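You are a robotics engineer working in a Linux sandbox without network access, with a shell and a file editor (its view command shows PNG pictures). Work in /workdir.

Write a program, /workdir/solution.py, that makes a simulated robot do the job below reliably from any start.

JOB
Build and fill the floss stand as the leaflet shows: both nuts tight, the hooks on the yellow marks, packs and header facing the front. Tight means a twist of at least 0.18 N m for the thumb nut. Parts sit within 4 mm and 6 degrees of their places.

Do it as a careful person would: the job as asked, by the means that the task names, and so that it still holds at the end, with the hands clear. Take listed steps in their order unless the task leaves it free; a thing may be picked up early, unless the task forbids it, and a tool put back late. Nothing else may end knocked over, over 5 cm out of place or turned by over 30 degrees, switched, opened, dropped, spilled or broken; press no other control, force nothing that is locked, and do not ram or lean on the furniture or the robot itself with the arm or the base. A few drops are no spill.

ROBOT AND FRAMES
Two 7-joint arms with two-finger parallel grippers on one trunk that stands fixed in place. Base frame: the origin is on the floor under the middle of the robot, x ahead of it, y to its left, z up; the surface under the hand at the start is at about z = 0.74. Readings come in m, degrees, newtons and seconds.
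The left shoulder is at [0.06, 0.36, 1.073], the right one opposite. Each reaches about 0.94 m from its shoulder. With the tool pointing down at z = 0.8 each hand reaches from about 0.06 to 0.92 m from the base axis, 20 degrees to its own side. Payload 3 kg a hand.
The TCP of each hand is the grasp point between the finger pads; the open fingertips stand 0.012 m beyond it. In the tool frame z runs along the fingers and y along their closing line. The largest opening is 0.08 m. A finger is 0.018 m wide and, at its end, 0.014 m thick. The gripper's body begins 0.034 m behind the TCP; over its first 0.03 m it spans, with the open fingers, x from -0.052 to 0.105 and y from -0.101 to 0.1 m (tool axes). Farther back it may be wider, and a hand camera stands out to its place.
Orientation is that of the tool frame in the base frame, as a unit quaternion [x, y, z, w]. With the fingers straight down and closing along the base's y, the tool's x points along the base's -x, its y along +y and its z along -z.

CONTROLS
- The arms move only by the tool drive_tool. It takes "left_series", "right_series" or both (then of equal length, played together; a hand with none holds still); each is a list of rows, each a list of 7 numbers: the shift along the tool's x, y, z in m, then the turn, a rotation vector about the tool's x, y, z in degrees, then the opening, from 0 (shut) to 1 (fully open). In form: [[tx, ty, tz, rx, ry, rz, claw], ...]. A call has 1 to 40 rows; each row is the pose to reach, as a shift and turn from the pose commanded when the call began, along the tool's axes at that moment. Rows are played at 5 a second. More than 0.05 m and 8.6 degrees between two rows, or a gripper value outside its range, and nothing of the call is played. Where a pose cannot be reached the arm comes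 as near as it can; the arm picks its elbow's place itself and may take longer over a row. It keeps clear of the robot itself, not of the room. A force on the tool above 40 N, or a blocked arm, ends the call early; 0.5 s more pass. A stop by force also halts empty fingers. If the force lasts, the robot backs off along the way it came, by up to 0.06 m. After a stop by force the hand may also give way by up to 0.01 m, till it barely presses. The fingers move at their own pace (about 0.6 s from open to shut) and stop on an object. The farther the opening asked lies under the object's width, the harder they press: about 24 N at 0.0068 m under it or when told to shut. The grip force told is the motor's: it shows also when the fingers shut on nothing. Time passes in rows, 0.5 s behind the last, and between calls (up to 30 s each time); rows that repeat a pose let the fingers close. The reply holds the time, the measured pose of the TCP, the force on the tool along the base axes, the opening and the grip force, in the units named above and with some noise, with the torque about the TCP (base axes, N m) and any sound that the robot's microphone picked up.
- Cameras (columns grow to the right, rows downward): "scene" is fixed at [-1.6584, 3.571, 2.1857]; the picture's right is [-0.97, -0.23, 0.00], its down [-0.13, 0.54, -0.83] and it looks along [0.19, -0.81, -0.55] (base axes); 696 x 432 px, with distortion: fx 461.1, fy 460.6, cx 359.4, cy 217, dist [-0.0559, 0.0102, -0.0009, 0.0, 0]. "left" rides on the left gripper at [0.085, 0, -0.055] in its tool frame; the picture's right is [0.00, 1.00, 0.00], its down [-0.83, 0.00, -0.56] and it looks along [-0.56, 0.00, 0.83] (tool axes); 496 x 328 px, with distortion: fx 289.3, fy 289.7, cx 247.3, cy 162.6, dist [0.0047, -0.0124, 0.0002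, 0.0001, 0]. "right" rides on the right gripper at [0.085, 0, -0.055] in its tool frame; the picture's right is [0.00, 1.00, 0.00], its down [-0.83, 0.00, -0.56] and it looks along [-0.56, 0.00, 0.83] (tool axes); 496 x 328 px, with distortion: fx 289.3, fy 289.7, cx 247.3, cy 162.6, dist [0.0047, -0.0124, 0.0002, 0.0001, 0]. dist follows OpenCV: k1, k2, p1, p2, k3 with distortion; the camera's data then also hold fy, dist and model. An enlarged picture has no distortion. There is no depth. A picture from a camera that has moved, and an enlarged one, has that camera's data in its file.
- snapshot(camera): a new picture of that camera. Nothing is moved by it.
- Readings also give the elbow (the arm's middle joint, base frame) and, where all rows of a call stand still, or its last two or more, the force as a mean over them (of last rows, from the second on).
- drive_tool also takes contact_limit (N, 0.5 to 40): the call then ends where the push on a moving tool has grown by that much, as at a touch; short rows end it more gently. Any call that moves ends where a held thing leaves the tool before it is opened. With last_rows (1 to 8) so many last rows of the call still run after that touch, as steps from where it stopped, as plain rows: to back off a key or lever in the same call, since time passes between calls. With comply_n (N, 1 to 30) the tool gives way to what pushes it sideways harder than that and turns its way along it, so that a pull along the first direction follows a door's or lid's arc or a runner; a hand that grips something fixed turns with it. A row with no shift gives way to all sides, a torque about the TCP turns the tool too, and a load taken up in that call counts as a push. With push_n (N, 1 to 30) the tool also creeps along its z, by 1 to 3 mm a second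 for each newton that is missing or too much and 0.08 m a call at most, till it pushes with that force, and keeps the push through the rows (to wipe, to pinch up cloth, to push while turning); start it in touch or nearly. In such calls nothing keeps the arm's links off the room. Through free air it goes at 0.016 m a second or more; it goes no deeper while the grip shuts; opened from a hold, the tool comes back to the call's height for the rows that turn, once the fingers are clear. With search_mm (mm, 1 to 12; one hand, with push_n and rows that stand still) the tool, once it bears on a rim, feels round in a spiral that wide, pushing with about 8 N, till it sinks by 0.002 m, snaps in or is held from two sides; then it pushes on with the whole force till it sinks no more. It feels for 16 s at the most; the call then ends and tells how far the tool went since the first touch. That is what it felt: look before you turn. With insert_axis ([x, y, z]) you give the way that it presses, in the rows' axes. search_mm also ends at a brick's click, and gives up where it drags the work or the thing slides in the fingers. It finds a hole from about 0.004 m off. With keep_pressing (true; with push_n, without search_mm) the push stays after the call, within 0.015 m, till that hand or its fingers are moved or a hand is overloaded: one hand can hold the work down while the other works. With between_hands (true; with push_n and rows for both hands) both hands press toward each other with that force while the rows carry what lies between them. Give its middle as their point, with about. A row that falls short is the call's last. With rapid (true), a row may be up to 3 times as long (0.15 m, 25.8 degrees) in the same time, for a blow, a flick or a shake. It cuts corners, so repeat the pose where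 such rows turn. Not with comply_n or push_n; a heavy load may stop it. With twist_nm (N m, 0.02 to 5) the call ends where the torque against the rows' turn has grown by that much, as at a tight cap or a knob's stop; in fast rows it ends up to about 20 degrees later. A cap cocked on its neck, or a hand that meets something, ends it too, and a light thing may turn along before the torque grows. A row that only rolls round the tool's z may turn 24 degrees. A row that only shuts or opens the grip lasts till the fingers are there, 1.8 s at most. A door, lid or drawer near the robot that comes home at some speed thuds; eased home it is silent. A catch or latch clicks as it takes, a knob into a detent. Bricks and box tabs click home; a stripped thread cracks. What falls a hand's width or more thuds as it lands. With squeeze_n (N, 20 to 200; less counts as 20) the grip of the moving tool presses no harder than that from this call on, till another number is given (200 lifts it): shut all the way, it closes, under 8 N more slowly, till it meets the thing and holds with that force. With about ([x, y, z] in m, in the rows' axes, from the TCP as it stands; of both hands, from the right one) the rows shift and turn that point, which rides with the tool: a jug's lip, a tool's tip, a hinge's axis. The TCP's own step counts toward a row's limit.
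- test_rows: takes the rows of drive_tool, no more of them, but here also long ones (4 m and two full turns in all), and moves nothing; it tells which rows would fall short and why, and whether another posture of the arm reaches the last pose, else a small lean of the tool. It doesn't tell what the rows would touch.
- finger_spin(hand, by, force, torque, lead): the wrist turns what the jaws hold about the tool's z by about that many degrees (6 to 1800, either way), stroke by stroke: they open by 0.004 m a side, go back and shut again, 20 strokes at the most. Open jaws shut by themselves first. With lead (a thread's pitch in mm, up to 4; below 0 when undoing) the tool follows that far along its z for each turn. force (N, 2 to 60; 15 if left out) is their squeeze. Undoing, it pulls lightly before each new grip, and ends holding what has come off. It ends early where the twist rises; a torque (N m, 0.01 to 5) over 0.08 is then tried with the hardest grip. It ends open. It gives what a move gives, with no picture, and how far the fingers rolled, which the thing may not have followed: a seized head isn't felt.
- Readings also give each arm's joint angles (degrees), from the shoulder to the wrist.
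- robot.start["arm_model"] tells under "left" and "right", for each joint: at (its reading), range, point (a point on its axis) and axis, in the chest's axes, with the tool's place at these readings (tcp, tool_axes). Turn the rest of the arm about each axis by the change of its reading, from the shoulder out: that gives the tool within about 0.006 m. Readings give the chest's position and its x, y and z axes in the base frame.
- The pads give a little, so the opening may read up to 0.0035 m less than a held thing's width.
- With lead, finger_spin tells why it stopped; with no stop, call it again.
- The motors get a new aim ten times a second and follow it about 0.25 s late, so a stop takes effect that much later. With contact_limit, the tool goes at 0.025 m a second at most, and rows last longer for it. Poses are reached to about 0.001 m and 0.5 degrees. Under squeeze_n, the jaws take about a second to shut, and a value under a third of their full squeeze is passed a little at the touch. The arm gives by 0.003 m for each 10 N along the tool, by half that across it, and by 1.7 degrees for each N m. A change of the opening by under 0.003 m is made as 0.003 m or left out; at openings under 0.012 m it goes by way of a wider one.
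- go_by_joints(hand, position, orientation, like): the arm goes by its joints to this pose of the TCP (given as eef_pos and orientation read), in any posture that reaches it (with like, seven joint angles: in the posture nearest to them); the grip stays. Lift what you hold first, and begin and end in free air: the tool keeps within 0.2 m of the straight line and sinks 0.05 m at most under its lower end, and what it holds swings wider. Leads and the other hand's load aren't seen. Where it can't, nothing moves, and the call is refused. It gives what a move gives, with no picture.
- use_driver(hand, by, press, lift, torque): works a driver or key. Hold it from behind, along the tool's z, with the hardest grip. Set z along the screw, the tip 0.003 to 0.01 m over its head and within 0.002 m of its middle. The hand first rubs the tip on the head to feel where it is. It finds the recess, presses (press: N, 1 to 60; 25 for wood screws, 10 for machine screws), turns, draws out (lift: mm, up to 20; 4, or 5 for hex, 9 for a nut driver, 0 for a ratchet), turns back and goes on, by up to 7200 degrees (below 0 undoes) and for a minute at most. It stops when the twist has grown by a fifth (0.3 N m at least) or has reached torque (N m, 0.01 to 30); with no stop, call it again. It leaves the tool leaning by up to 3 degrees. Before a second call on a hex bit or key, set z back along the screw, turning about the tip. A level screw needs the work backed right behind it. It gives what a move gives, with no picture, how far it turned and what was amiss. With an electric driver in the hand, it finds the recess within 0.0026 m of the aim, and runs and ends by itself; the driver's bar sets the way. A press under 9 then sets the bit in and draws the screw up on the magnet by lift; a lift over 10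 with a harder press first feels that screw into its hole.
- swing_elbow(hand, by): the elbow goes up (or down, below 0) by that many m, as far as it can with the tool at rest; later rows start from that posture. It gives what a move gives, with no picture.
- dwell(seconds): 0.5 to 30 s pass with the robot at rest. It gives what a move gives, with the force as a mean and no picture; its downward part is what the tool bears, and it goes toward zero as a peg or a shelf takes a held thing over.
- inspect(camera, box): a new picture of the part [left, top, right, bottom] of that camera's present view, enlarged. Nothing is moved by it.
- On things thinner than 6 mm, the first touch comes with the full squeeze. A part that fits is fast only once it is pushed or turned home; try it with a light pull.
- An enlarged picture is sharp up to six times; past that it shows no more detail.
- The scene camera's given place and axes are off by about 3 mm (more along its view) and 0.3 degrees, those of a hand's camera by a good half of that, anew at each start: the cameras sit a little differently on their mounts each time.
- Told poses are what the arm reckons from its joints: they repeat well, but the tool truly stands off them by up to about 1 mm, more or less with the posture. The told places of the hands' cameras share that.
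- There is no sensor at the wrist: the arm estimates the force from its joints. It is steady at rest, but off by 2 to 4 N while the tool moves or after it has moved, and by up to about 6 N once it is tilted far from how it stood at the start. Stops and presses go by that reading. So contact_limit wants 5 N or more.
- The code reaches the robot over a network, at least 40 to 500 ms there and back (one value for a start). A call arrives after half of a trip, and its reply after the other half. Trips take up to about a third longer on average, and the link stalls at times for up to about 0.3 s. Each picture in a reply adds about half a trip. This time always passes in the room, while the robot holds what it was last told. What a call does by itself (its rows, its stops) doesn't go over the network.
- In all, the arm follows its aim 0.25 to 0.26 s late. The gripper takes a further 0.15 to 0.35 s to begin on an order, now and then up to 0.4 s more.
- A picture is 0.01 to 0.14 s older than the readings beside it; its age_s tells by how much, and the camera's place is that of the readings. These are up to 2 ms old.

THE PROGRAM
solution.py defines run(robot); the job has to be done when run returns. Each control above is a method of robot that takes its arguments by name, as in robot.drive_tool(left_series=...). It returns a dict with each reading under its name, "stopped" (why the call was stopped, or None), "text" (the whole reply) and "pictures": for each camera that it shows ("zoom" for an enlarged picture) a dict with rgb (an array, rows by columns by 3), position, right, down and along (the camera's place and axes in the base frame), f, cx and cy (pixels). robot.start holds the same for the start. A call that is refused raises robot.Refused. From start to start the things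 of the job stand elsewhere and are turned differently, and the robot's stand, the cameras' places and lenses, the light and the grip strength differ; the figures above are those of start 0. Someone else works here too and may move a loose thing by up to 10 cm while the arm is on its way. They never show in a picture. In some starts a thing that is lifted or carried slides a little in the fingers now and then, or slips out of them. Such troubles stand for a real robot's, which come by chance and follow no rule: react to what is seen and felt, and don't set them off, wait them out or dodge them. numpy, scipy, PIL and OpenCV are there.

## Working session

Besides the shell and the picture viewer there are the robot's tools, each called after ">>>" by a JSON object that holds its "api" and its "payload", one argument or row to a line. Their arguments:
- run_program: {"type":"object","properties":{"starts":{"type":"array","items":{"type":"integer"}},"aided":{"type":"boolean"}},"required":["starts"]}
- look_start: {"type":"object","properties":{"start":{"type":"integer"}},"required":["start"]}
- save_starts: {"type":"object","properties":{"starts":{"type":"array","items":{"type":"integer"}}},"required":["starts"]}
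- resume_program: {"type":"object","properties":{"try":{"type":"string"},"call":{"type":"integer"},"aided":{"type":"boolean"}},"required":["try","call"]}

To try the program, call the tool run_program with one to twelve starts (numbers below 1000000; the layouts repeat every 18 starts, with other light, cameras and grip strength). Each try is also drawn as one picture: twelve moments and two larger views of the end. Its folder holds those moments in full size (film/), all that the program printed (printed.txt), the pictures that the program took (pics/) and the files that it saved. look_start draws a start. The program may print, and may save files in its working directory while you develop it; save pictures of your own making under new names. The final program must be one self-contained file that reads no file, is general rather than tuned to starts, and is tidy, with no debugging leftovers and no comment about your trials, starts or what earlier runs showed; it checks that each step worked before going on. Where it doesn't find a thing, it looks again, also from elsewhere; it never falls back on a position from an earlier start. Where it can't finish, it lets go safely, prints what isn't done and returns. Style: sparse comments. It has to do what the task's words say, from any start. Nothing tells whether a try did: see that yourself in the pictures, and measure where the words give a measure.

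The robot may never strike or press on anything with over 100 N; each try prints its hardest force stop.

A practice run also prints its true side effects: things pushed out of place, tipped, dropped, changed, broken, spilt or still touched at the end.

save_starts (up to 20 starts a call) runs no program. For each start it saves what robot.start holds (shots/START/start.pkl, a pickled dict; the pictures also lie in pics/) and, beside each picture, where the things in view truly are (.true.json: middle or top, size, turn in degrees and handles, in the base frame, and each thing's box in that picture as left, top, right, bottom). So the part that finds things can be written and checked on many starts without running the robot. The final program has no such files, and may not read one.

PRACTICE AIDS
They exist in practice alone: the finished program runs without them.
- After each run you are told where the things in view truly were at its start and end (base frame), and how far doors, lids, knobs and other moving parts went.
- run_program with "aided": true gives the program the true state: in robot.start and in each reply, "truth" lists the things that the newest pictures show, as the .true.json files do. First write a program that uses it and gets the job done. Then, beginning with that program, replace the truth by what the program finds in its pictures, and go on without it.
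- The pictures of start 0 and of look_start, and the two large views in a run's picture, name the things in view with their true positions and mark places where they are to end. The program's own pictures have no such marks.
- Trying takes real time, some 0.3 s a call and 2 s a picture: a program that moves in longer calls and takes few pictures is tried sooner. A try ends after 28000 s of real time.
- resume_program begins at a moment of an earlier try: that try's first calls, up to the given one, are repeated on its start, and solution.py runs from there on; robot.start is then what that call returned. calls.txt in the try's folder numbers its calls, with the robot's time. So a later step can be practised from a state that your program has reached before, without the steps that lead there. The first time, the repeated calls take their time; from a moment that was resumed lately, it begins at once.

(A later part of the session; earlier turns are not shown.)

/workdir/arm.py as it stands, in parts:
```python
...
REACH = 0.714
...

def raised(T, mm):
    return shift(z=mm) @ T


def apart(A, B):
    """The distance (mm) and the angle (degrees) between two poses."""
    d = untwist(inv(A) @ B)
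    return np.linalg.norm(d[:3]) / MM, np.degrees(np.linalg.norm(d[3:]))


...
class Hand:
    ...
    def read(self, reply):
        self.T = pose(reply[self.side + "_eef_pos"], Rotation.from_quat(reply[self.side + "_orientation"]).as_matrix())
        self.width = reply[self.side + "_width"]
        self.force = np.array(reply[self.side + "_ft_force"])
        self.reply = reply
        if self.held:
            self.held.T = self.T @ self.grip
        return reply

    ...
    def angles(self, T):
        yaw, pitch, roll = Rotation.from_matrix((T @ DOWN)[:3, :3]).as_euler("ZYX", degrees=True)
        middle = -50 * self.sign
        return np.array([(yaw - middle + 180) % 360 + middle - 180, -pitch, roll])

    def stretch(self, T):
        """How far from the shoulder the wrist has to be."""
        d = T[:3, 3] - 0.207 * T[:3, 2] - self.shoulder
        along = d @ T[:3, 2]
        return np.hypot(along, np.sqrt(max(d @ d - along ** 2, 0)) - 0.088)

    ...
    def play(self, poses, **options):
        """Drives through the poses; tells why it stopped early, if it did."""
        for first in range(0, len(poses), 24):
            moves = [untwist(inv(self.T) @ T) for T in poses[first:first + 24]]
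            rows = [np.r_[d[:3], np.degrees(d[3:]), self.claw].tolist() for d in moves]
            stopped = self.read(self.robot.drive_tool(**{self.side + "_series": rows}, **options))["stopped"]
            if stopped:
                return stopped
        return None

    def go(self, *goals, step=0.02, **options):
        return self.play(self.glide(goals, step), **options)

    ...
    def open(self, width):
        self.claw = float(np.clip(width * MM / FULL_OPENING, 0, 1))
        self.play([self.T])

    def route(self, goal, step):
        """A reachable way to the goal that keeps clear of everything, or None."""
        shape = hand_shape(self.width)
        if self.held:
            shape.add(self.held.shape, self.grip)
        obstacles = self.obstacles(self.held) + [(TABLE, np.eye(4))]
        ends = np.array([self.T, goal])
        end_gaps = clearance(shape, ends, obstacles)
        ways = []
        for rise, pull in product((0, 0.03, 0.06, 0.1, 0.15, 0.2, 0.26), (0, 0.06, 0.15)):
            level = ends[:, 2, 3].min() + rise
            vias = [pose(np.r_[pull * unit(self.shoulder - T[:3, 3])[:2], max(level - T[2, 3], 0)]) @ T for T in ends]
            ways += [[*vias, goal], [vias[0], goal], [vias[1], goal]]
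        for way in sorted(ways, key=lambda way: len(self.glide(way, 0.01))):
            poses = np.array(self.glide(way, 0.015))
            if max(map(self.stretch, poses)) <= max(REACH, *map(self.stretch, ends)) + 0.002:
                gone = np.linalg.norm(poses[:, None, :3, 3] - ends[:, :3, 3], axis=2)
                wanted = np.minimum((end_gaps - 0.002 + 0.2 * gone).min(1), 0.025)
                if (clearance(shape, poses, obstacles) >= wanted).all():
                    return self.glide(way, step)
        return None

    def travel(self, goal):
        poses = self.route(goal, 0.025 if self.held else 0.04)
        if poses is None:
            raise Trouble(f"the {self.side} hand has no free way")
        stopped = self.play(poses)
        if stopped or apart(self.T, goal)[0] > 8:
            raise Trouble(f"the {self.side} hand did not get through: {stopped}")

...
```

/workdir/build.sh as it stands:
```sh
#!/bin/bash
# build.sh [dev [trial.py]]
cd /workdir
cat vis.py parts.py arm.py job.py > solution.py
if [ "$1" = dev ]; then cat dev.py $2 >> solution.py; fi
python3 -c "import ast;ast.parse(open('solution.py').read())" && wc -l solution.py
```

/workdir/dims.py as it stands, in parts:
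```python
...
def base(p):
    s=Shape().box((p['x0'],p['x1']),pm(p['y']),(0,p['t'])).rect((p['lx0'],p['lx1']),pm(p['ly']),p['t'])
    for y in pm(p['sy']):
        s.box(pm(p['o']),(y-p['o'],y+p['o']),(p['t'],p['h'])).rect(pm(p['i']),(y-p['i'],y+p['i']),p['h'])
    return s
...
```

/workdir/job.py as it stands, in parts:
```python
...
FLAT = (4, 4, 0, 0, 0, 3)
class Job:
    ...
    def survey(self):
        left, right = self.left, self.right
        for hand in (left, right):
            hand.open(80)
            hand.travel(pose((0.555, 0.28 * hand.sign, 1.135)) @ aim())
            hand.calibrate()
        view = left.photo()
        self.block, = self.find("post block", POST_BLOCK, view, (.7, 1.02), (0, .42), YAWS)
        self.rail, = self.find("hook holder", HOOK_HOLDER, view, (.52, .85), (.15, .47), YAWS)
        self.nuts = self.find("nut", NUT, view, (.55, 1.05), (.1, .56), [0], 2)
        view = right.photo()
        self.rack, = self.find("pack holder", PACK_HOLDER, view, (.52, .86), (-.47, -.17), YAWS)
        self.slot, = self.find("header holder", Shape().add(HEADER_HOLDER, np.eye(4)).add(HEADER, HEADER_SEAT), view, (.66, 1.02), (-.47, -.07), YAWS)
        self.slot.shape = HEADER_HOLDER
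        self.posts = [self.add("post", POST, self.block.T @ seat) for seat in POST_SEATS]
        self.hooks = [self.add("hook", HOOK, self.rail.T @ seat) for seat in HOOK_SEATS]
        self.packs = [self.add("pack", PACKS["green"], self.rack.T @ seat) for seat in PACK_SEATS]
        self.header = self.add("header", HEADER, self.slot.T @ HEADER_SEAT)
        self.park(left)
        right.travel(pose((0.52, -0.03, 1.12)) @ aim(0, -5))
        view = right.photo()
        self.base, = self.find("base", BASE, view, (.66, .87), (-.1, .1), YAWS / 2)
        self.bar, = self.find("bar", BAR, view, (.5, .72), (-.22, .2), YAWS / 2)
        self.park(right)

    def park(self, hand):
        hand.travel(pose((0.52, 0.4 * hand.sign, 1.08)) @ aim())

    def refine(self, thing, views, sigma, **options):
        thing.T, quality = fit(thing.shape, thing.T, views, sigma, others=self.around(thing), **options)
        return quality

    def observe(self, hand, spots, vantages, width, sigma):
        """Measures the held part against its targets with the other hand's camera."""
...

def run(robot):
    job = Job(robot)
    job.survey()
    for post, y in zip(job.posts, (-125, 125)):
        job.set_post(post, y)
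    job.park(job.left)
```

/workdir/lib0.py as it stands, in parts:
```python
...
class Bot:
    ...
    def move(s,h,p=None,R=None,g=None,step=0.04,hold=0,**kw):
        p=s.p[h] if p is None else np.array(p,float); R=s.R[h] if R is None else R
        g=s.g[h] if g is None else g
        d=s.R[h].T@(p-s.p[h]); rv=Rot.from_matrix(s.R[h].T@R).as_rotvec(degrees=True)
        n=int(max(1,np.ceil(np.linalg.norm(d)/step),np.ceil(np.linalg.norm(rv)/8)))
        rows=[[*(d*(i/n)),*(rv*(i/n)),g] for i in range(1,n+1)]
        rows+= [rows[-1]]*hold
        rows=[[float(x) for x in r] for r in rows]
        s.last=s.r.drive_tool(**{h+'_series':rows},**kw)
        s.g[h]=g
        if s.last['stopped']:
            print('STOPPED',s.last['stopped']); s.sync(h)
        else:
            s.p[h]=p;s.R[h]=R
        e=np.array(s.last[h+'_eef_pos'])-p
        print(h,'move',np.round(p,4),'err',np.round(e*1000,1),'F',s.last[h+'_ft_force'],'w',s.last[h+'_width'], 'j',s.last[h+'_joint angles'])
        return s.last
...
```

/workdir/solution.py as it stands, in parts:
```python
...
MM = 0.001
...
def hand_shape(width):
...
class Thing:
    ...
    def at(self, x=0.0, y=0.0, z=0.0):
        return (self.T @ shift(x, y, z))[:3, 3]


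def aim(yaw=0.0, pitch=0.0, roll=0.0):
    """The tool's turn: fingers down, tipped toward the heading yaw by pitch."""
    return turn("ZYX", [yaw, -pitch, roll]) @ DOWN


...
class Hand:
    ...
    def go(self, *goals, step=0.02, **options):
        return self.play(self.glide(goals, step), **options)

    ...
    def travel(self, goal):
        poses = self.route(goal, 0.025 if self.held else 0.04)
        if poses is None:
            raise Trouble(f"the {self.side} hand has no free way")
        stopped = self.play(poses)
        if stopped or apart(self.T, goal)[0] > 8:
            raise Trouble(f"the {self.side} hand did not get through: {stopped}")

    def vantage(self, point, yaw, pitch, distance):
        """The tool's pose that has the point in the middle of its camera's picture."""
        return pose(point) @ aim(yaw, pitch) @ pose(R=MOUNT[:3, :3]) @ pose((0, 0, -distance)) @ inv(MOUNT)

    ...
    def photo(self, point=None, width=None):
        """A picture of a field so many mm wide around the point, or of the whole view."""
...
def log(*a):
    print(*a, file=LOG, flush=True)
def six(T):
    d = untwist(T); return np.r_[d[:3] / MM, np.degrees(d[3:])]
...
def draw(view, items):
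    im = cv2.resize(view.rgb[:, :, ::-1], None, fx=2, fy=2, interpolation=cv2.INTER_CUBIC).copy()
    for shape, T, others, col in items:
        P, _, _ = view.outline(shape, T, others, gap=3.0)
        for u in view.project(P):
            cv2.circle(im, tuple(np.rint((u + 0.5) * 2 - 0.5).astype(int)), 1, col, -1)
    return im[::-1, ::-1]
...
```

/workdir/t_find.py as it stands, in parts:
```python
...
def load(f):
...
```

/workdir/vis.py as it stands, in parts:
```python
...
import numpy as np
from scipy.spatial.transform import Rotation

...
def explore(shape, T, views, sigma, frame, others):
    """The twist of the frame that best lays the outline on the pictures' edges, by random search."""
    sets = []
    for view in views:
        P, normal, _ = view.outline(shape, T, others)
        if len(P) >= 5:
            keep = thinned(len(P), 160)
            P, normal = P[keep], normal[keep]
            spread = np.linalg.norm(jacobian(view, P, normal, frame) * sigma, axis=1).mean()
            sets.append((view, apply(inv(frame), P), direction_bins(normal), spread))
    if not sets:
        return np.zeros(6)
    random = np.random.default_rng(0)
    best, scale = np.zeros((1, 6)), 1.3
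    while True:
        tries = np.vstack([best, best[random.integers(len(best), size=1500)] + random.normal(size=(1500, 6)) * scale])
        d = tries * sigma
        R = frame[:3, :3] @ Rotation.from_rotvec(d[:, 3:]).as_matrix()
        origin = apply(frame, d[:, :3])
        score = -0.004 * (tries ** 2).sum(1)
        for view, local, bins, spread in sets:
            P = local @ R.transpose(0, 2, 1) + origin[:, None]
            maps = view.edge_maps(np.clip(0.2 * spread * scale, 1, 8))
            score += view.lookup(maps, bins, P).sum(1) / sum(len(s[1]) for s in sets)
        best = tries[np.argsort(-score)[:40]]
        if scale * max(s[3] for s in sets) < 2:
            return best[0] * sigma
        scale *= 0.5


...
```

>>> {"api": "run_program", "payload": {
  "starts": [1],
  "aided": true
}}

```text
start 1: the program ran to its end; ended at 23 s after 16 calls; force stops 0; side effects: none; picture: runs/011_start1/film.png
truly, at the start (base frame, m): stand post middle [0.833, 0.29, 0.831], turned -78.0 degrees; stand post middle [0.847, 0.225, 0.831], turned -78.0 degrees; cross bar middle [0.582, -0.051, 0.759], turned -88.0 degrees; display hook middle [0.648, 0.394, 0.78], turned -88.0 degrees; display hook middle [0.65, 0.332, 0.78], turned -88.0 degrees; display hook middle [0.653, 0.27, 0.78], turned -88.0 degrees; mint floss pack middle [0.724, -0.321, 0.8], turned -87.0 degrees; waxed floss pack middle [0.729, -0.401, 0.8], turned -87.0 degrees; berry floss pack middle [0.72, -0.241, 0.8], turned -87.0 degrees; header card middle [0.867, -0.192, 0.784], turned -83.0 degrees; thumb nut middle [0.938, 0.316, 0.748], turned -64.0 degrees; thumb nut middle [0.823, 0.41, 0.748], turned -91.0 degrees; hook holder middle [0.677, 0.333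, 0.76], turned -88.0 degrees; pack holder middle [0.732, -0.321, 0.75], turned -87.0 degrees; post block middle [0.84, 0.257, 0.758], turned -78.0 degrees; stand base middle [0.725, 0.0, 0.764], turned -90.0 degrees
truly, at the end (base frame, m): stand post middle [0.833, 0.29, 0.831], turned -78.0 degrees; stand post middle [0.847, 0.225, 0.831], turned -78.0 degrees; cross bar middle [0.582, -0.051, 0.759], turned -88.0 degrees; display hook middle [0.648, 0.394, 0.78], turned -88.0 degrees; display hook middle [0.65, 0.332, 0.78], turned -88.0 degrees; display hook middle [0.653, 0.27, 0.78], turned -88.0 degrees; mint floss pack middle [0.724, -0.321, 0.8], turned -87.0 degrees; waxed floss pack middle [0.729, -0.401, 0.8], turned -87.0 degrees; berry floss pack middle [0.72, -0.241, 0.8], turned -87.0 degrees; header card middle [0.867, -0.192, 0.784], turned -83.0 degrees; thumb nut middle [0.938, 0.316, 0.748], turned -64.0 degrees; thumb nut middle [0.823, 0.41, 0.748], turned -91.0 degrees; post block middle [0.84, 0.257, 0.758], turned -78.0 degrees; hook holder middle [0.677, 0.333, 0.76], turned -88.0 degrees; pack holder middle [0.732, -0.321, 0.75], turned -87.0 degrees; stand base middle [0.725, 0.0, 0.764], turned -90.0 degrees
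ine 578, in travel
    stopped = self.play(poses)
  File "solution.py", line 533, in play
    stopped = self.read(self.robot.drive_tool(**{self.side + "_series": rows}, **options))["stopped"]
                        ~~~~~~~~~~~~~~~~~~~~~^^^^^^^^^^^^^^^^^^^^^^^^^^^^^^^^^^^^^^^^^^^^
  File "solution.py", line 733, in call
    r = f(**kw); s.n += 1
           ~~~~~~~~~~~~^^
Refused: row 1 steps farther than a row can; nothing moved
```

```bash
cd /workdir && cat runs/011_start1/log.txt | cut -c1-220
```

```text
#1 t=1 drive l n=1  p=[ 615.   299.4 1078.9] F=[0.  0.1 0. ] w=80.0 
#2 t=3 drive l n=3  p=[ 554.9  280.2 1134.1] F=[1.2 0.1 0.9] w=80.0 
   fit1 ? q=0.90 d=[-0.28  0.21 -0.87] r=[ 0.21 -0.07 -0.14] at=[-0.34  0.21 -0.97]
#5 t=4 drive r n=1  p=[ 544.8 -252.8 1034.7] F=[-0.8  0.5  0. ] w=80.0 
#6 t=6 drive r n=3  p=[ 555.1 -280.  1135.1] F=[-0.6 -0.4  0.1] w=80.0 
   fit2 ? q=0.90 d=[ 1.23  0.81 -3.03] r=[ 0.05 -0.09 -0.03] at=[ 1.14  0.82 -3.16]
   fit3 POST_BLOCK q=0.95 d=[ 6.29 -0.11  0.  ] r=[-0.    0.    0.32] at=[838.29 255.89 740.  ]
   fit4 HOOK_HOLDER q=0.91 d=[-0.02 -2.22 -0.  ] r=[ 0.   -0.   -1.65] at=[687.98 331.78 740.  ]
   fit5 NUT q=0.95 d=[2.93 3.06 0.  ] r=[-0.  0. -0.] at=[820.93 407.06 740.  ]
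   fit6 NUT q=0.90 d=[3.47 0.94 0.  ] r=[-0.  0. -0.] at=[933.47 312.94 740.  ]
   fit7 PACK_HOLDER q=0.97 d=[ 2.54 -0.25 -0.  ] r=[ 0.  -0.  -0.8] at=[ 730.54 -322.25  740.  ]
   fit8 ? q=0.98 d=[ 4.5  -0.01 -0.  ] r=[-0.    0.   -0.96] at=[ 864.5  -194.01  740.  ]
#11 t=10 drive l n=4  p=[ 519.6  399.7 1080.8] F=[ 0.4 -0.6  0.8] w=80.0 
#12 t=13 drive r n=7  p=[ 519.9  -31.  1120.7] F=[-0.5 -0.8  0.6] w=80.0 
   fit9 BASE q=0.87 d=[-0.49  1.44 -0.  ] r=[-0.    0.   -0.04] at=[763.51  -2.56 740.  ]
   fit10 BAR q=0.96 d=[ 1.82 -0.36 -0.  ] r=[ 0.   -0.   -0.45] at=[581.82 -52.36 740.  ]
#14 t=18 drive r n=10  p=[ 519.5 -398.2 1080.4] F=[-0.2 -0.4  1. ] w=80.0 
#15 t=23 drive l n=24  p=[ 834.6  298.4 1009.7] F=[-0.3  0.6  0.5] w=80.0 
      left hand out of reach, approached as far as the arm can: row 18 (row 18: the arm is stretched; short by 0.013 m and 4.0 degrees)
Traceback (most recent call last):
  File "solution.py", line 771, in run
    (globals().get("trial") or _run)(Spy(robot))
    ~~~~~~~~~~~~~~~~~~~~~~~~~~~~~~~~^^^^^^^^^^^^
  File "solution.py", line 712, in run
    job.set_post(post, y)
    ~~~~~~~~~~~~^^^^^^^^^
  File "solution.py", line 679, in set_post
    hand.travel(hand.vantage(post.at(z=70), hand.angles(post.T)[0], 15, 0.3))
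    ~~~~~~~~~~~^^^^^^^^^^^^^^^^^^^^^^^^^^^^^^^^^^^^^^^^^^^^^^^^^^^^^^^^^^^^^^
  File "solution.py", line 578, in travel
    stopped = self.play(poses)
  File "solution.py", line 533, in play
    stopped = self.read(self.robot.drive_tool(**{self.side + "_series": rows}, **options))["stopped"]
                        ~~~~~~~~~~~~~~~~~~~~~^^^^^^^^^^^^^^^^^^^^^^^^^^^^^^^^^^^^^^^^^^^^
  File "solution.py", line 733, in call
    r = f(**kw); s.n += 1
Refused: row 1 steps farther than a row can; nothing moved

cpu 5.346901408000001
```

```bash
cd /workdir && python3 - <<'E'
s=open('arm.py').read()
s=s.replace('''def raised(T, mm):''','''def heading(T):
    return np.degrees(np.arctan2(T[1, 0], T[0, 0]))


def raised(T, mm):''')
s=s.replace('''            if stopped:
                return stopped
        return None
''','''            if stopped:
                return stopped
            if not options and np.any(np.array(apart(self.T, poses[first:first + 24][-1])) > (12, 3)):
                return "it fell short"
        return None
''')
s=s.replace('''            if max(map(self.stretch, poses)) <= max(REACH, *map(self.stretch, ends)) + 0.002:''','''            if max(map(self.stretch, poses)) <= max(REACH, self.stretch(self.T) + 0.001):''')
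s=s.replace('''        if stopped or apart(self.T, goal)[0] > 8:
''','''        if stopped:
''')
open('arm.py','w').write(s)
s=open('job.py').read()
s=s.replace('hand.angles(post.T)[0]','heading(post.T)')
open('job.py','w').write(s)
E
cat > mock.py <<'E'
"""kinematic dry run of the job on the 18 layouts: python3 mock.py [layouts]"""
import sys,glob,json,pickle,traceback,time
import numpy as np
src=''.join(open(f).read() for f in ('vis.py','parts.py','arm.py','job.py'))
def layout(k):
    T={}
    ts=[]
    for f in glob.glob(f'shots/{k}/pics/*.true.json'):
        d=json.load(open(f)); ts+=d if isinstance(d,list) else d.get('things',d)
    for f in glob.glob(f'runs/00[78]_start{k+18}/data.pkl'):
        d=pickle.load(open(f,'rb')); ts+=d['start']
    for t in ts:
        l=T.setdefault(t['name'],[])
        if all(np.linalg.norm(np.subtract(t['centre'],u['centre']))>0.01 for u in l): l.append(t)
    return T
def dry(k,verbose):
    G={'log':(lambda *a:None),'six':(lambda T:0)};exec(src,G);g=type('g',(),G)
    pose,turn,shift,inv=(G[n] for n in('pose','turn','shift','inv'))
    L=layout(k)
    def P(n,off=0,i=0):
        t=L[n][i];return pose((*t['centre'][:2],.74))@turn('z',t['yaw']+90)@shift(off)
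    if 'post block' not in L:
        c=np.mean([t['centre'] for t in L['stand post']],0);L['post block']=[dict(centre=c,yaw=L['stand post'][0]['yaw'])]
    known={id(G['POST_BLOCK']):[P('post block')],id(G['HOOK_HOLDER']):[P('hook holder',12)],id(G['NUT']):[P('thumb nut',0,i) for i in(0,1)],
      id(G['PACK_HOLDER']):[P('pack holder')],id(G['BASE']):[P('stand base',40)],id(G['BAR']):[P('cross bar')]}
    G['search']=lambda shape,view,h,xs,ys,yaws,count=1:[(.9,T) for T in known.get(id(shape),[P('header holder')])][:count]
    G['fit']=lambda shape,T,*a,**k:(T,1.0)
    Rot=G['Rotation']
    class R:
        Refused=RuntimeError;calls=0;pics=0
        def __init__(s):
            st=pickle.load(open(f'shots/{k}/start.pkl','rb'))
            s.T={h:pose(st[h+'_eef_pos'],Rot.from_quat(st[h+'_orientation']).as_matrix()) for h in('left','right')};s.w=dict(left=.08,right=.08)
            s.start=s.reply();s.start['pictures']={h:s.pic(h) for h in s.T}
        def reply(s,**kw):
            r=dict(stopped=None,text='');s.calls+=1
            for h,T in s.T.items():
                r.update({h+'_eef_pos':T[:3,3],h+'_orientation':Rot.from_matrix(T[:3,:3]).as_quat(),h+'_width':s.w[h],h+'_ft_force':[0,0,0],h+'_ft_torque':[0,0,0],h+'_joint angles':[0]*7})
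            return {**r,**kw}
        def pic(s,h):
            C=s.T[h]@G['MOUNT'];s.pics+=1
            return dict(rgb=np.full((324,496,3),100,np.uint8),position=C[:3,3],right=C[:3,0],down=C[:3,1],along=C[:3,2],f=289,cx=247,cy=162)
        def inspect(s,camera,box): return dict(pictures=dict(zoom=s.pic(camera)))
        def drive_tool(s,left_series=None,right_series=None,**kw):
            h='left' if left_series else 'right';rows=left_series or right_series;prev=np.eye(4)
            hand=getattr(J[0],h)
            for r in rows:
                D=G['twist'](np.r_[r[:3],np.radians(r[3:6])]);d,a=G['apart'](prev,D);prev=D
                assert d<=50 and a<=8.6,(d,a)
                st=hand.stretch(s.T[h]@D)
                assert st<0.7185,('stretch',h,st)
            s.T[h]=s.T[h]@D;s.w[h]=max(r[6]*.08,WIDTH[0])
            if verbose:print(h[0],len(rows),(s.T[h][:3,3]*1000).round(),hand.angles(s.T[h]).round(),'st',round(st,3),kw or '')
            return s.reply()
        def __getattr__(s,n): return lambda **kw:s.reply()
    J=[];WIDTH=[0.002]
    init=G['Job'].__init__
    def hook(self,robot): J.append(self);init(self,robot)
    G['Job'].__init__=hook
    r=R();t0=time.time()
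    if 'mock_patch' in globals(): mock_patch(G,r,WIDTH)
    try: G['run'](r);print(k,'ok',r.calls,r.pics,round(time.time()-t0))
    except Exception as e:
        tb=traceback.extract_tb(e.__traceback__);print(k,repr(e),[f'{f.name}:{src.splitlines()[f.lineno-1].strip()[:70]}' for f in tb if f.filename=='<string>'][1:][-4:-1])
try: exec(open('mock_patch.py').read())
except FileNotFoundError: pass
ks=[int(a) for a in sys.argv[1:]]
for k in ks or range(18): dry(k,len(ks)==1)
E
python3 mock.py 1
```

```text
l 1 [ 615.  299. 1079.] [-0. -0.  0.] st 0.516 
l 3 [ 555.  280. 1135.] [ 0. -0.  0.] st 0.493 
r 1 [ 545. -253. 1035.] [ 0. -0.  0.] st 0.442 
r 3 [ 555. -280. 1135.] [ 0. -0.  0.] st 0.493 
l 4 [ 520.  400. 1080.] [ 0. -0.  0.] st 0.431 
r 7 [ 520.  -30. 1120.] [ 0. -5.  0.] st 0.557 
r 10 [ 520. -400. 1080.] [ 0. -0.  0.] st 0.431 
l 8 [719. 198. 981.] [12. 15.  0.] st 0.552 
l 1 [719. 198. 981.] [12. 15.  0.] st 0.552 
l 4 [809. 217. 919.] [12. 40.  0.] st 0.572 
l 2 [831. 221. 892.] [12. 40. -0.] st 0.595 
l 2 [847. 225. 873.] [12. 40. -0.] st 0.612 {'contact_limit': 10}
l 1 [847. 225. 873.] [12. 40. -0.] st 0.612 
l 5 [847. 225. 918.] [12. 40. -0.] st 0.607 
l 18 [ 765. -125.  927.] [-90.  40.   0.] st 0.704 
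r 13 [ 748. -318.  986.] [85. 20. -0.] st 0.604 
r 10 [ 563. -179.  998.] [15. 20.  0.] st 0.391 
l 1 [ 765. -125.  919.] [-90.  40.  -0.] st 0.704 
r 10 [ 748. -318.  986.] [85. 20. -0.] st 0.604 
r 10 [ 563. -179.  998.] [15. 20.  0.] st 0.391 
l 12 [ 765. -125.  873.] [-90.  40.   0.] st 0.706 {'contact_limit': 10}
l 1 [ 765. -125.  873.] [-90.  40.   0.] st 0.706 
l 3 [765. -86. 919.] [-90.  40.   0.] st 0.687 
r 6 [ 520. -400. 1080.] [ 0. -0. -0.] st 0.431 
l 16 [705. 262. 981.] [12. 15.  0.] st 0.525 
l 1 [705. 262. 981.] [12. 15.  0.] st 0.525 
l 4 [795. 281. 919.] [12. 40.  0.] st 0.546 
l 2 [817. 286. 892.] [12. 40. -0.] st 0.57 
l 2 [833. 289. 873.] [12. 40. -0.] st 0.588 {'contact_limit': 10}
l 1 [833. 289. 873.] [12. 40. -0.] st 0.588 
l 5 [833. 289. 918.] [12. 40. -0.] st 0.582 
l 16 [765. 125. 927.] [-90.  40.  -0.] st 0.625 
r 13 [748. -68. 986.] [85. 20. -0.] st 0.637 
r 10 [563.  71. 998.] [15. 20. -0.] st 0.523 
l 1 [765. 125. 919.] [-90.  40.  -0.] st 0.625 
r 10 [748. -68. 986.] [85. 20.  0.] st 0.637 
r 10 [563.  71. 998.] [15. 20. -0.] st 0.523 
l 12 [765. 125. 873.] [-90.  40.  -0.] st 0.626 {'contact_limit': 10}
l 1 [765. 125. 873.] [-90.  40.  -0.] st 0.626 
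l 3 [765. 164. 919.] [-90.  40.  -0.] st 0.62 
r 12 [ 520. -400. 1080.] [ 0. -0. -0.] st 0.431 
l 15 [ 520.  400. 1080.] [-0. -0. -0.] st 0.431 
1 ok 43 23 3
```

```bash
cd /workdir && python3 mock.py 0 2 7 14 && ./build.sh dev
```

```text
0 ok 43 23 3
2 ok 43 23 4
7 ok 43 23 4
14 KeyError('header holder') ['survey:self.block, = self.find("post block", POST_BLOCK, view, (.7, 1.02), (0']
780 solution.py
```

>>> {"api": "run_program", "payload": {
  "starts": [1],
  "aided": true
}}

```text
start 1: the program ran to its end; ended at 125 s after 85 calls; force stops 0; side effects: none; picture: runs/012_start1/film.png
truly, at the start (base frame, m): stand post middle [0.833, 0.29, 0.831], turned -78.0 degrees; stand post middle [0.847, 0.225, 0.831], turned -78.0 degrees; cross bar middle [0.582, -0.051, 0.759], turned -88.0 degrees; display hook middle [0.648, 0.394, 0.78], turned -88.0 degrees; display hook middle [0.65, 0.332, 0.78], turned -88.0 degrees; display hook middle [0.653, 0.27, 0.78], turned -88.0 degrees; mint floss pack middle [0.724, -0.321, 0.8], turned -87.0 degrees; waxed floss pack middle [0.729, -0.401, 0.8], turned -87.0 degrees; berry floss pack middle [0.72, -0.241, 0.8], turned -87.0 degrees; header card middle [0.867, -0.192, 0.784], turned -83.0 degrees; thumb nut middle [0.938, 0.316, 0.748], turned -64.0 degrees; thumb nut middle [0.823, 0.41, 0.748], turned -91.0 degrees; hook holder middle [0.677, 0.333, 0.76], turned -88.0 degrees; pack holder middle [0.732, -0.321, 0.75], turned -87.0 degrees; post block middle [0.84, 0.257, 0.758], turned -78.0 degrees; stand base middle [0.725, 0.0, 0.764], turned -90.0 degrees
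truly, at the end (base frame, m): stand post middle [0.765, 0.125, 0.834], turned 180.0 degrees; stand post middle [0.765, -0.125, 0.834], turned -180.0 degrees; cross bar middle [0.582, -0.051, 0.759], turned -88.0 degrees; display hook middle [0.648, 0.394, 0.78], turned -88.0 degrees; display hook middle [0.65, 0.332, 0.78], turned -88.0 degrees; display hook middle [0.653, 0.27, 0.78], turned -88.0 degrees; mint floss pack middle [0.724, -0.321, 0.8], turned -87.0 degrees; waxed floss pack middle [0.729, -0.401, 0.8], turned -87.0 degrees; berry floss pack middle [0.72, -0.241, 0.8], turned -87.0 degrees; header card middle [0.867, -0.192, 0.784], turned -83.0 degrees; thumb nut middle [0.938, 0.316, 0.748], turned -64.0 degrees; thumb nut middle [0.823, 0.41, 0.748], turned -91.0 degrees; hook holder middle [0.677, 0.333, 0.76], turned -88.0 degrees; pack holder middle [0.732, -0.321, 0.75], turned -87.0 degrees
```

```bash
cd /workdir && tail -n +18 runs/012_start1/log.txt | cut -c1-200
```

```text
#15 t=19 drive l n=8  p=[718.3 196.3 979.3] F=[0.4 1.7 1.2] w=80.0 
   fit11 POST_BLOCK q=1.00 d=[ 1.22  0.22 -0.  ] r=[-0.   -0.    0.11] at=[839.65 255.89 740.  ]
   fit12 POST q=1.00 d=[ 0.83  0.63 -0.01] r=[-0.16  0.02  0.21] at=[846.33 224.08 745.99]
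#17 t=21 drive l n=1  p=[718.8 196.4 979.8] F=[1.6 0.4 0.6] w=45.0 
#18 t=23 drive l n=4  p=[808.6 215.4 919.6] F=[ 0.1  0.8 -0.8] w=45.0 
   fit13 POST q=0.89 d=[0.15 0.31 0.02] r=[ 0.04 -0.04 -2.56] at=[846.48 224.39 746.01]
#20 t=24 drive l n=2  p=[830.7 222.1 892.2] F=[1.7 0.5 0.5] w=45.0 
#21 t=26 drive l n=2 {'contact_limit': 10} p=[846.8 225.2 872.7] F=[-1.2  0.4  0.3] w=45.0 
#22 t=27 drive l n=1  p=[846.4 224.1 872.6] F=[-0.1  1.1  1.2] w=45.0 
#23 t=28 drive l n=1  p=[846.5 225.3 873.7] F=[-0.1  1.9 -0.2] w=45.0 
#24 t=28 drive l n=1  p=[846.7 224.6 872.5] F=[ 0.7  1.1 -0.2] w=45.0 
#25 t=29 drive l n=1  p=[845.8 224.6 873.1] F=[-0.6  0.4  1. ] w=45.0 
#26 t=31 drive l n=1  p=[845.8 224.5 873. ] F=[-0.7  1.   1.6] w=14.9 
#27 t=33 drive l n=5  p=[846.2 224.6 917.9] F=[ 2.1  0.  -1.2] w=14.9 
#28 t=38 drive l n=18  p=[ 762.  -126.7  928.3] F=[ 1.  -2.8  0.1] w=14.9 
#29 t=41 drive r n=13  p=[ 747.6 -320.5  987.4] F=[-1.  -0.4  0.8] w=80.0 
   fit14 BASE q=0.84 d=[ 1.45 -0.14 -0.64] r=[-0.    0.1   0.11] at=[764.53  -2.34 739.36]
#31 t=44 drive r n=11  p=[ 562.2 -180.4  996.4] F=[ 0.1 -0.8 -0.4] w=80.0 
   fit15 BASE q=0.81 d=[ 3.21  1.59 -2.95] r=[0.01 0.02 0.04] at=[766.54  -0.6  737.06]
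   fit16 POST q=0.94 d=[-1.14 -3.96  1.33] r=[ 0.24 -0.04 -0.69] at=[ 760.73 -130.33  802.63]
#33 t=46 drive l n=2  p=[ 764.2 -123.4  917. ] F=[ 1.4 -1.8  0.3] w=14.9 
#34 t=47 drive l n=1  p=[ 764.9 -123.6  918.1] F=[ 0.6 -1.   0.7] w=14.9 
#35 t=48 drive l n=1  p=[ 764.5 -122.7  917.4] F=[ 1.9 -1.5  0.7] w=14.9 
#36 t=49 drive l n=1  p=[ 764.5 -123.5  917.9] F=[ 0.5 -0.8  0.6] w=14.9 
#37 t=52 drive r n=11  p=[ 745.7 -319.4  984.9] F=[-0.7 -0.2  0.5] w=80.0 
   fit17 BASE q=0.90 d=[ 1.3 -0.3 -0.8] r=[-0.02  0.09  0.09] at=[764.45  -2.53 739.15]
#39 t=55 drive r n=11  p=[ 562.1 -181.5  997.5] F=[ 0.   0.4 -1.9] w=80.0 
   fit18 BASE q=0.85 d=[ 3.    1.74 -2.55] r=[-0.01  0.02  0.06] at=[766.28  -0.47 737.42]
   fit19 POST q=0.91 d=[-0.43  0.12  0.31] r=[-0.02 -0.01  0.45] at=[ 762.96 -126.98  792.54]
#41 t=57 drive l n=1  p=[ 764.1 -123.   916.9] F=[ 1.1 -0.6  0.1] w=14.9 
#42 t=57 drive l n=1  p=[ 764.5 -123.3  918.3] F=[ 2.8 -0.8 -1.3] w=14.9 
#43 t=58 drive l n=1  p=[ 765.8 -123.5  916.9] F=[ 1.8 -2.1  0.3] w=14.9 
#44 t=59 drive l n=1  p=[ 764.4 -123.4  916.9] F=[ 2.3 -1.   1.5] w=14.9 
#45 t=62 drive l n=12 {'contact_limit': 10} p=[ 764.6 -123.2  875.1] F=[ 2.8 -1.3  6.3] w=14.9 
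seated [-0.2  -0.3   1.75 -0.06  0.02  0.15]
#46 t=64 drive l n=1  p=[ 764.6 -123.   875.1] F=[ 1.4 -1.1  2.1] w=40.0 
#47 t=65 drive l n=3  p=[764.2 -85.2 918.1] F=[ 1.  -2.3  1.3] w=40.0 
   fit20 POST q=0.95 d=[ 0.07  0.   -2.07] r=[-0.14  0.1   0.19] at=[ 763.01 -126.8   747.68]
#49 t=67 drive r n=6  p=[ 520.7 -400.1 1081.3] F=[-0.9 -0.1  0. ] w=80.0 
#50 t=71 drive l n=16  p=[704.6 260.2 982.4] F=[0.3 1.2 0. ] w=40.0 
   fit21 POST_BLOCK q=1.00 d=[ 0.39  0.64 -0.  ] r=[ 0.    0.   -0.05] at=[840.04 256.53 740.  ]
   fit22 POST q=0.98 d=[ 1.19  0.73 -0.  ] r=[-0.12  0.02  0.15] at=[832.55 288.63 746.  ]
#52 t=73 drive l n=1  p=[704.7 260.1 982.4] F=[ 0.4  0.9 -0.4] w=45.0 
#53 t=74 drive l n=4  p=[795.6 280.9 919.6] F=[ 0.6  0.8 -0.3] w=45.0 
   fit23 POST q=0.98 d=[ 0.16  0.29 -0.41] r=[-0.    0.21 -1.39] at=[832.71 288.93 745.58]
#55 t=76 drive l n=2  p=[817.4 285.9 891.8] F=[ 0.9  1.2 -0.2] w=45.0 
#56 t=78 drive l n=2 {'contact_limit': 10} p=[832.9 290.  872.6] F=[1.  0.5 0.9] w=45.0 
#57 t=78 drive l n=1  p=[832.9 289.5 872.3] F=[0.7 0.8 0.4] w=45.0 
#58 t=79 drive l n=1  p=[833.7 289.1 872.2] F=[1.1 1.6 1. ] w=45.0 
#59 t=80 drive l n=1  p=[832.9 289.1 873.2] F=[1.8 1.1 0.5] w=45.0 
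#60 t=81 drive l n=1  p=[833.6 288.8 872.4] F=[1.5 0.4 0.7] w=45.0 
#61 t=83 drive l n=1  p=[833.3 289.  872.3] F=[0.8 0.1 0.7] w=14.9 
#62 t=84 drive l n=5  p=[833.3 288.4 916.8] F=[ 2.4  1.2 -1. ] w=14.9 
#63 t=89 drive l n=18  p=[763.7 122.8 926.7] F=[ 2.7 -2.3  1. ] w=14.9 
#64 t=93 drive r n=13  p=[747.9 -69.4 982. ] F=[-1.3 -0.7 -0.2] w=80.0 
   fit24 BASE q=0.86 d=[ 1.5   2.34 -3.13] r=[-0.02  0.03  0.02] at=[764.96   0.12 736.92]
#66 t=96 drive r n=11  p=[562.1  67.3 997.8] F=[ 0.7 -0.9 -0.9] w=80.0 
   fit25 BASE q=0.89 d=[ 3.79  1.44 -3.71] r=[-0.07 -0.01  0.02] at=[767.29  -0.82 736.44]
   fit26 POST q=0.77 d=[-1.16 -0.68  3.14] r=[-0.22 -0.02  0.23] at=[761.51 121.91 802.84]
#68 t=98 drive l n=2  p=[764.9 123.9 915.8] F=[ 1.  -1.   0.9] w=14.9 
#69 t=99 drive l n=1  p=[765.  123.8 916.3] F=[ 2.7 -0.5 -0.9] w=14.9 
#70 t=99 drive l n=1  p=[764.8 123.1 916. ] F=[ 2.5 -1.4 -0.4] w=14.9 
#71 t=100 drive l n=1  p=[764.9 123.  916. ] F=[ 2.4 -1.   0.1] w=14.9 
#72 t=103 drive r n=11  p=[745.2 -68.  985. ] F=[-0.6 -1.   1.6] w=80.0 
   fit27 BASE q=0.90 d=[ 1.81  1.83 -3.04] r=[-0.01  0.01  0.02] at=[765.28  -0.38 736.99]
#74 t=106 drive r n=11  p=[564.1  69.6 998.2] F=[-0.5 -1.6 -0.9] w=80.0 
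   fit28 BASE q=0.91 d=[ 3.55  1.98 -3.31] r=[-0.07 -0.    0.03] at=[767.05  -0.29 736.83]
   fit29 POST q=0.78 d=[-0.17 -0.8  -0.69] r=[ 0.29  0.06 -0.07] at=[763.67 121.77 791.43]
#76 t=108 drive l n=1  p=[764.6 124.5 916.7] F=[ 0.4 -1.5  0.6] w=14.9 
#77 t=109 drive l n=1  p=[764.5 124.2 916.2] F=[ 1.5 -1.1  1.4] w=14.9 
#78 t=110 drive l n=1  p=[765.6 124.1 916.2] F=[ 1.9 -1.7  1. ] w=14.9 
#79 t=110 drive l n=1  p=[764.8 124.3 916.6] F=[ 1.2 -3.   0.2] w=14.9 
#80 t=114 drive l n=12 {'contact_limit': 10} p=[765.3 124.7 874.3] F=[-2.8 -1.2  7.3] w=14.9 
seated [-0.89  0.22  1.73 -0.04  0.22  0.25]
#81 t=115 drive l n=1  p=[765.1 124.8 874.4] F=[ 1.  -2.2  1.2] w=40.0 
#82 t=116 drive l n=3  p=[765.  163.3 916.4] F=[ 0.9 -1.1  0.7] w=40.0 
   fit30 POST q=0.81 d=[ 0.15 -0.39 -2.09] r=[-0.25  0.09  0.07] at=[764.02 123.18 747.74]
#84 t=121 drive r n=12  p=[ 520.2 -398.3 1081. ] F=[-1.5  0.2 -0.8] w=80.0 
#85 t=125 drive l n=15  p=[ 522.2  401.3 1078.7] F=[ 0.3 -1.5  1.2] w=40.0 
cpu 12.834456598
```

```bash
cd /workdir
python3 - <<'E'
s=open('job.py').read()
s=s.replace('''

def run(robot):''','''
    def set_bar(self):
        hand, bar = self.right, self.bar
        hand.open(45)
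        hand.travel(hand.vantage(bar.at(z=10), heading(bar.T) + 90, -10, 0.3))
        views = [hand.photo(bar.at(z=10), 330)]
        self.refine(bar, views, FLAT)
        grasp = shift(z=18) @ aim(90, 8)
        hand.travel(bar.T @ grasp @ shift(z=-50))
        views = [hand.photo(bar.at(0, 20, 10), 200)]
        self.refine(bar, views, (2, 2, 0, 0, 0, 1))
        hand.go(bar.T @ grasp @ shift(z=-25))
        hand.go(bar.T @ grasp, contact_limit=10)
        hand.open(0)
        hand.held, hand.grip = bar, inv(grasp)
        hand.go(raised(hand.T, 45), step=0.01)
        goal = self.base.T @ shift(z=148)
        hand.travel(raised(goal, 41) @ inv(hand.grip))
        for _ in range(2):
            self.observe(hand, [(post, post.at(z=172)) for post in self.posts], [(-60, 38, .38), (0, 25, .38)], 140, (3, 1, 3, .7, 2, .7))
            hand.go(raised(goal, 35) @ inv(hand.grip))
        hand.go(raised(goal, -2) @ inv(hand.grip), step=0.004, contact_limit=10)
        log("seated", six(inv(goal) @ bar.T))
        hand.open(40)
        hand.held = None
        hand.go(hand.T @ shift(z=-60))
        self.refine(bar, [hand.other.photo(bar.at(z=10), 330)], (1, 1, 3, 1, 1, 1))
        self.park(hand.other)


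def run(robot):''').replace('''    job.park(job.left)
''','''    job.park(job.left)
    job.set_bar()
''')
open('job.py','w').write(s)
s=open('mock.py').read()
s=s.replace("    known={","    L.setdefault('header holder',L['header card'])\n    known={")
open('mock.py','w').write(s)
E
cat > trial.py <<'E'

def trial(robot):
    job = Job(robot)
    h = job.right
    T0 = h.T.copy(); cmd = np.zeros(3); out = []
    for d in [(0,0,1)]*3+[(0,0,-1)]*3+[(0,0,0)]*2+[(0,0,.2)]*3+[(0,0,10)]*3+[(0,0,-10)]*3+[(1,0,0)]*3:
        r = robot.r.drive_tool(right_series=[[*(np.array(d)*MM),0,0,0,1]]); h.read(r); cmd += d
        log(d, six(inv(T0) @ h.T) - np.r_[cmd,0,0,0])
    job.survey()
    for post, y in zip(job.posts, (-125, 125)):
        post.T = job.base.T @ shift(0, y, 8)
    job.right.travel(pose((0.6, -0.1, 1.0)) @ aim(0, 0))
    job.left.travel(job.left.vantage(np.array([.54, -.1, 1.04]), -90, 55, .33))
    v = job.left.photo(np.array([.56, -.1, 1.04]), 280)
    cv2.imwrite("hand.jpg", draw(v, [(hand_shape(job.right.width), job.right.T @ shift(0,0.2,0), [], (0,0,255))]) if not v.blockers.clear() else 0)
    job.park(job.left)
    job.set_bar()
    job.park(job.right)
E
python3 mock.py 1 | tail -22; ./build.sh dev trial.py
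```

```text
l 3 [765. 164. 919.] [-90.  40.  -0.] st 0.62 
r 12 [ 520. -400. 1080.] [ 0. -0. -0.] st 0.431 
l 15 [ 520.  400. 1080.] [-0. -0. -0.] st 0.431 
r 1 [ 520. -400. 1080.] [ 0. -0. -0.] st 0.431 
r 14 [ 584. -100.  955.] [ 92. -10.   0.] st 0.521 
r 4 [582. -58. 808.] [92.  8.  0.] st 0.507 
r 2 [582. -54. 783.] [92.  8.  0.] st 0.512 
r 2 [582. -51. 758.] [92.  8.  0.] st 0.518 {'contact_limit': 10}
r 1 [582. -51. 758.] [92.  8.  0.] st 0.518 
r 5 [582. -51. 803.] [92.  8.  0.] st 0.51 
r 14 [765.   0. 947.] [90.  8.  0.] st 0.695 
l 11 [ 635.  226. 1043.] [-60.  38.   0.] st 0.441 
l 9 [ 539.    0. 1099.] [ 0. 25. -0.] st 0.485 
r 1 [765.   0. 941.] [90.  8.  0.] st 0.694 
l 9 [ 635.  226. 1043.] [-60.  38.   0.] st 0.441 
l 9 [ 539.    0. 1099.] [ 0. 25. -0.] st 0.485 
r 1 [765.   0. 941.] [90.  8.  0.] st 0.694 
r 10 [765.  -0. 904.] [90.  8.  0.] st 0.692 {'contact_limit': 10}
r 1 [765.  -0. 904.] [90.  8.  0.] st 0.692 
r 3 [765.  -8. 963.] [90.  8.  0.] st 0.693 
l 11 [ 520.  400. 1080.] [ 0. -0. -0.] st 0.431 
1 ok 61 34 6
827 solution.py
```

>>> {"api": "resume_program", "payload": {
  "try": "012_start1",
  "call": 85,
  "aided": true
}}

```text
start 1: the program ran to its end; ended at 199 s after 55 calls; force stops 0; side effects: hs bar is still touched; picture: runs/013_start1/film.png
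truly, at the start (base frame, m): stand post middle [0.833, 0.29, 0.831], turned -78.0 degrees; stand post middle [0.847, 0.225, 0.831], turned -78.0 degrees; cross bar middle [0.582, -0.051, 0.759], turned -88.0 degrees; display hook middle [0.648, 0.394, 0.78], turned -88.0 degrees; display hook middle [0.65, 0.332, 0.78], turned -88.0 degrees; display hook middle [0.653, 0.27, 0.78], turned -88.0 degrees; mint floss pack middle [0.724, -0.321, 0.8], turned -87.0 degrees; waxed floss pack middle [0.729, -0.401, 0.8], turned -87.0 degrees; berry floss pack middle [0.72, -0.241, 0.8], turned -87.0 degrees; header card middle [0.867, -0.192, 0.784], turned -83.0 degrees; thumb nut middle [0.938, 0.316, 0.748], turned -64.0 degrees; thumb nut middle [0.823, 0.41, 0.748], turned -91.0 degrees; hook holder middle [0.677, 0.333, 0.76], turned -88.0 degrees; pack holder middle [0.732, -0.321, 0.75], turned -87.0 degrees; post block middle [0.84, 0.257, 0.758], turned -78.0 degrees; stand base middle [0.725, 0.0, 0.764], turned -90.0 degrees
truly, at the end (base frame, m): stand post middle [0.765, 0.125, 0.834], turned 180.0 degrees; stand post middle [0.765, -0.125, 0.834], turned -180.0 degrees; cross bar middle [0.764, 0.0, 0.949], turned -90.0 degrees; display hook middle [0.648, 0.394, 0.78], turned -88.0 degrees; display hook middle [0.65, 0.332, 0.78], turned -88.0 degrees; display hook middle [0.653, 0.27, 0.78], turned -88.0 degrees; mint floss pack middle [0.724, -0.321, 0.8], turned -87.0 degrees; waxed floss pack middle [0.729, -0.401, 0.8], turned -87.0 degrees; berry floss pack middle [0.72, -0.241, 0.8], turned -87.0 degrees; header card middle [0.867, -0.192, 0.784], turned -83.0 degrees; thumb nut middle [0.938, 0.316, 0.748], turned -64.0 degrees; thumb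 nut middle [0.823, 0.41, 0.748], turned -91.0 degrees; stand base middle [0.725, 0.0, 0.764], turned -90.0 degrees; header holder middle [0.867, -0.192, 0.75], turned -83.0 degrees; post block middle [0.84, 0.257, 0.758], turned -78.0 degrees; leaflet middle [1.068, -0.102, 0.873], turned -95.0 degrees
f.posts], [(-60, 38, .38), (0, 25, .38)], 140, (3, 1, 3, .7, 2, .7))
    ~~~~~~~~~~~~^^^^^^^^^^^^^^^^^^^^^^^^^^^^^^^^^^^^^^^^^^^^^^^^^^^^^^^^^^^^^^^^^^^^^^^^^^^^^^^^^^^^^^^^^^^^^^^^^^^^^^^^^^^^^^^^^^
  File "solution.py", line 674, in observe
    eye.travel(eye.vantage(np.mean([point for _, point in spots], axis=0), *vantage))
    ~~~~~~~~~~^^^^^^^^^^^^^^^^^^^^^^^^^^^^^^^^^^^^^^^^^^^^^^^^^^^^^^^^^^^^^^^^^^^^^^^
  File "solution.py", line 586, in travel
    raise Trouble(f"the {self.side} hand did not get through: {stopped}")
<run_path>.Trouble: the left hand did not get through: it fell short
```

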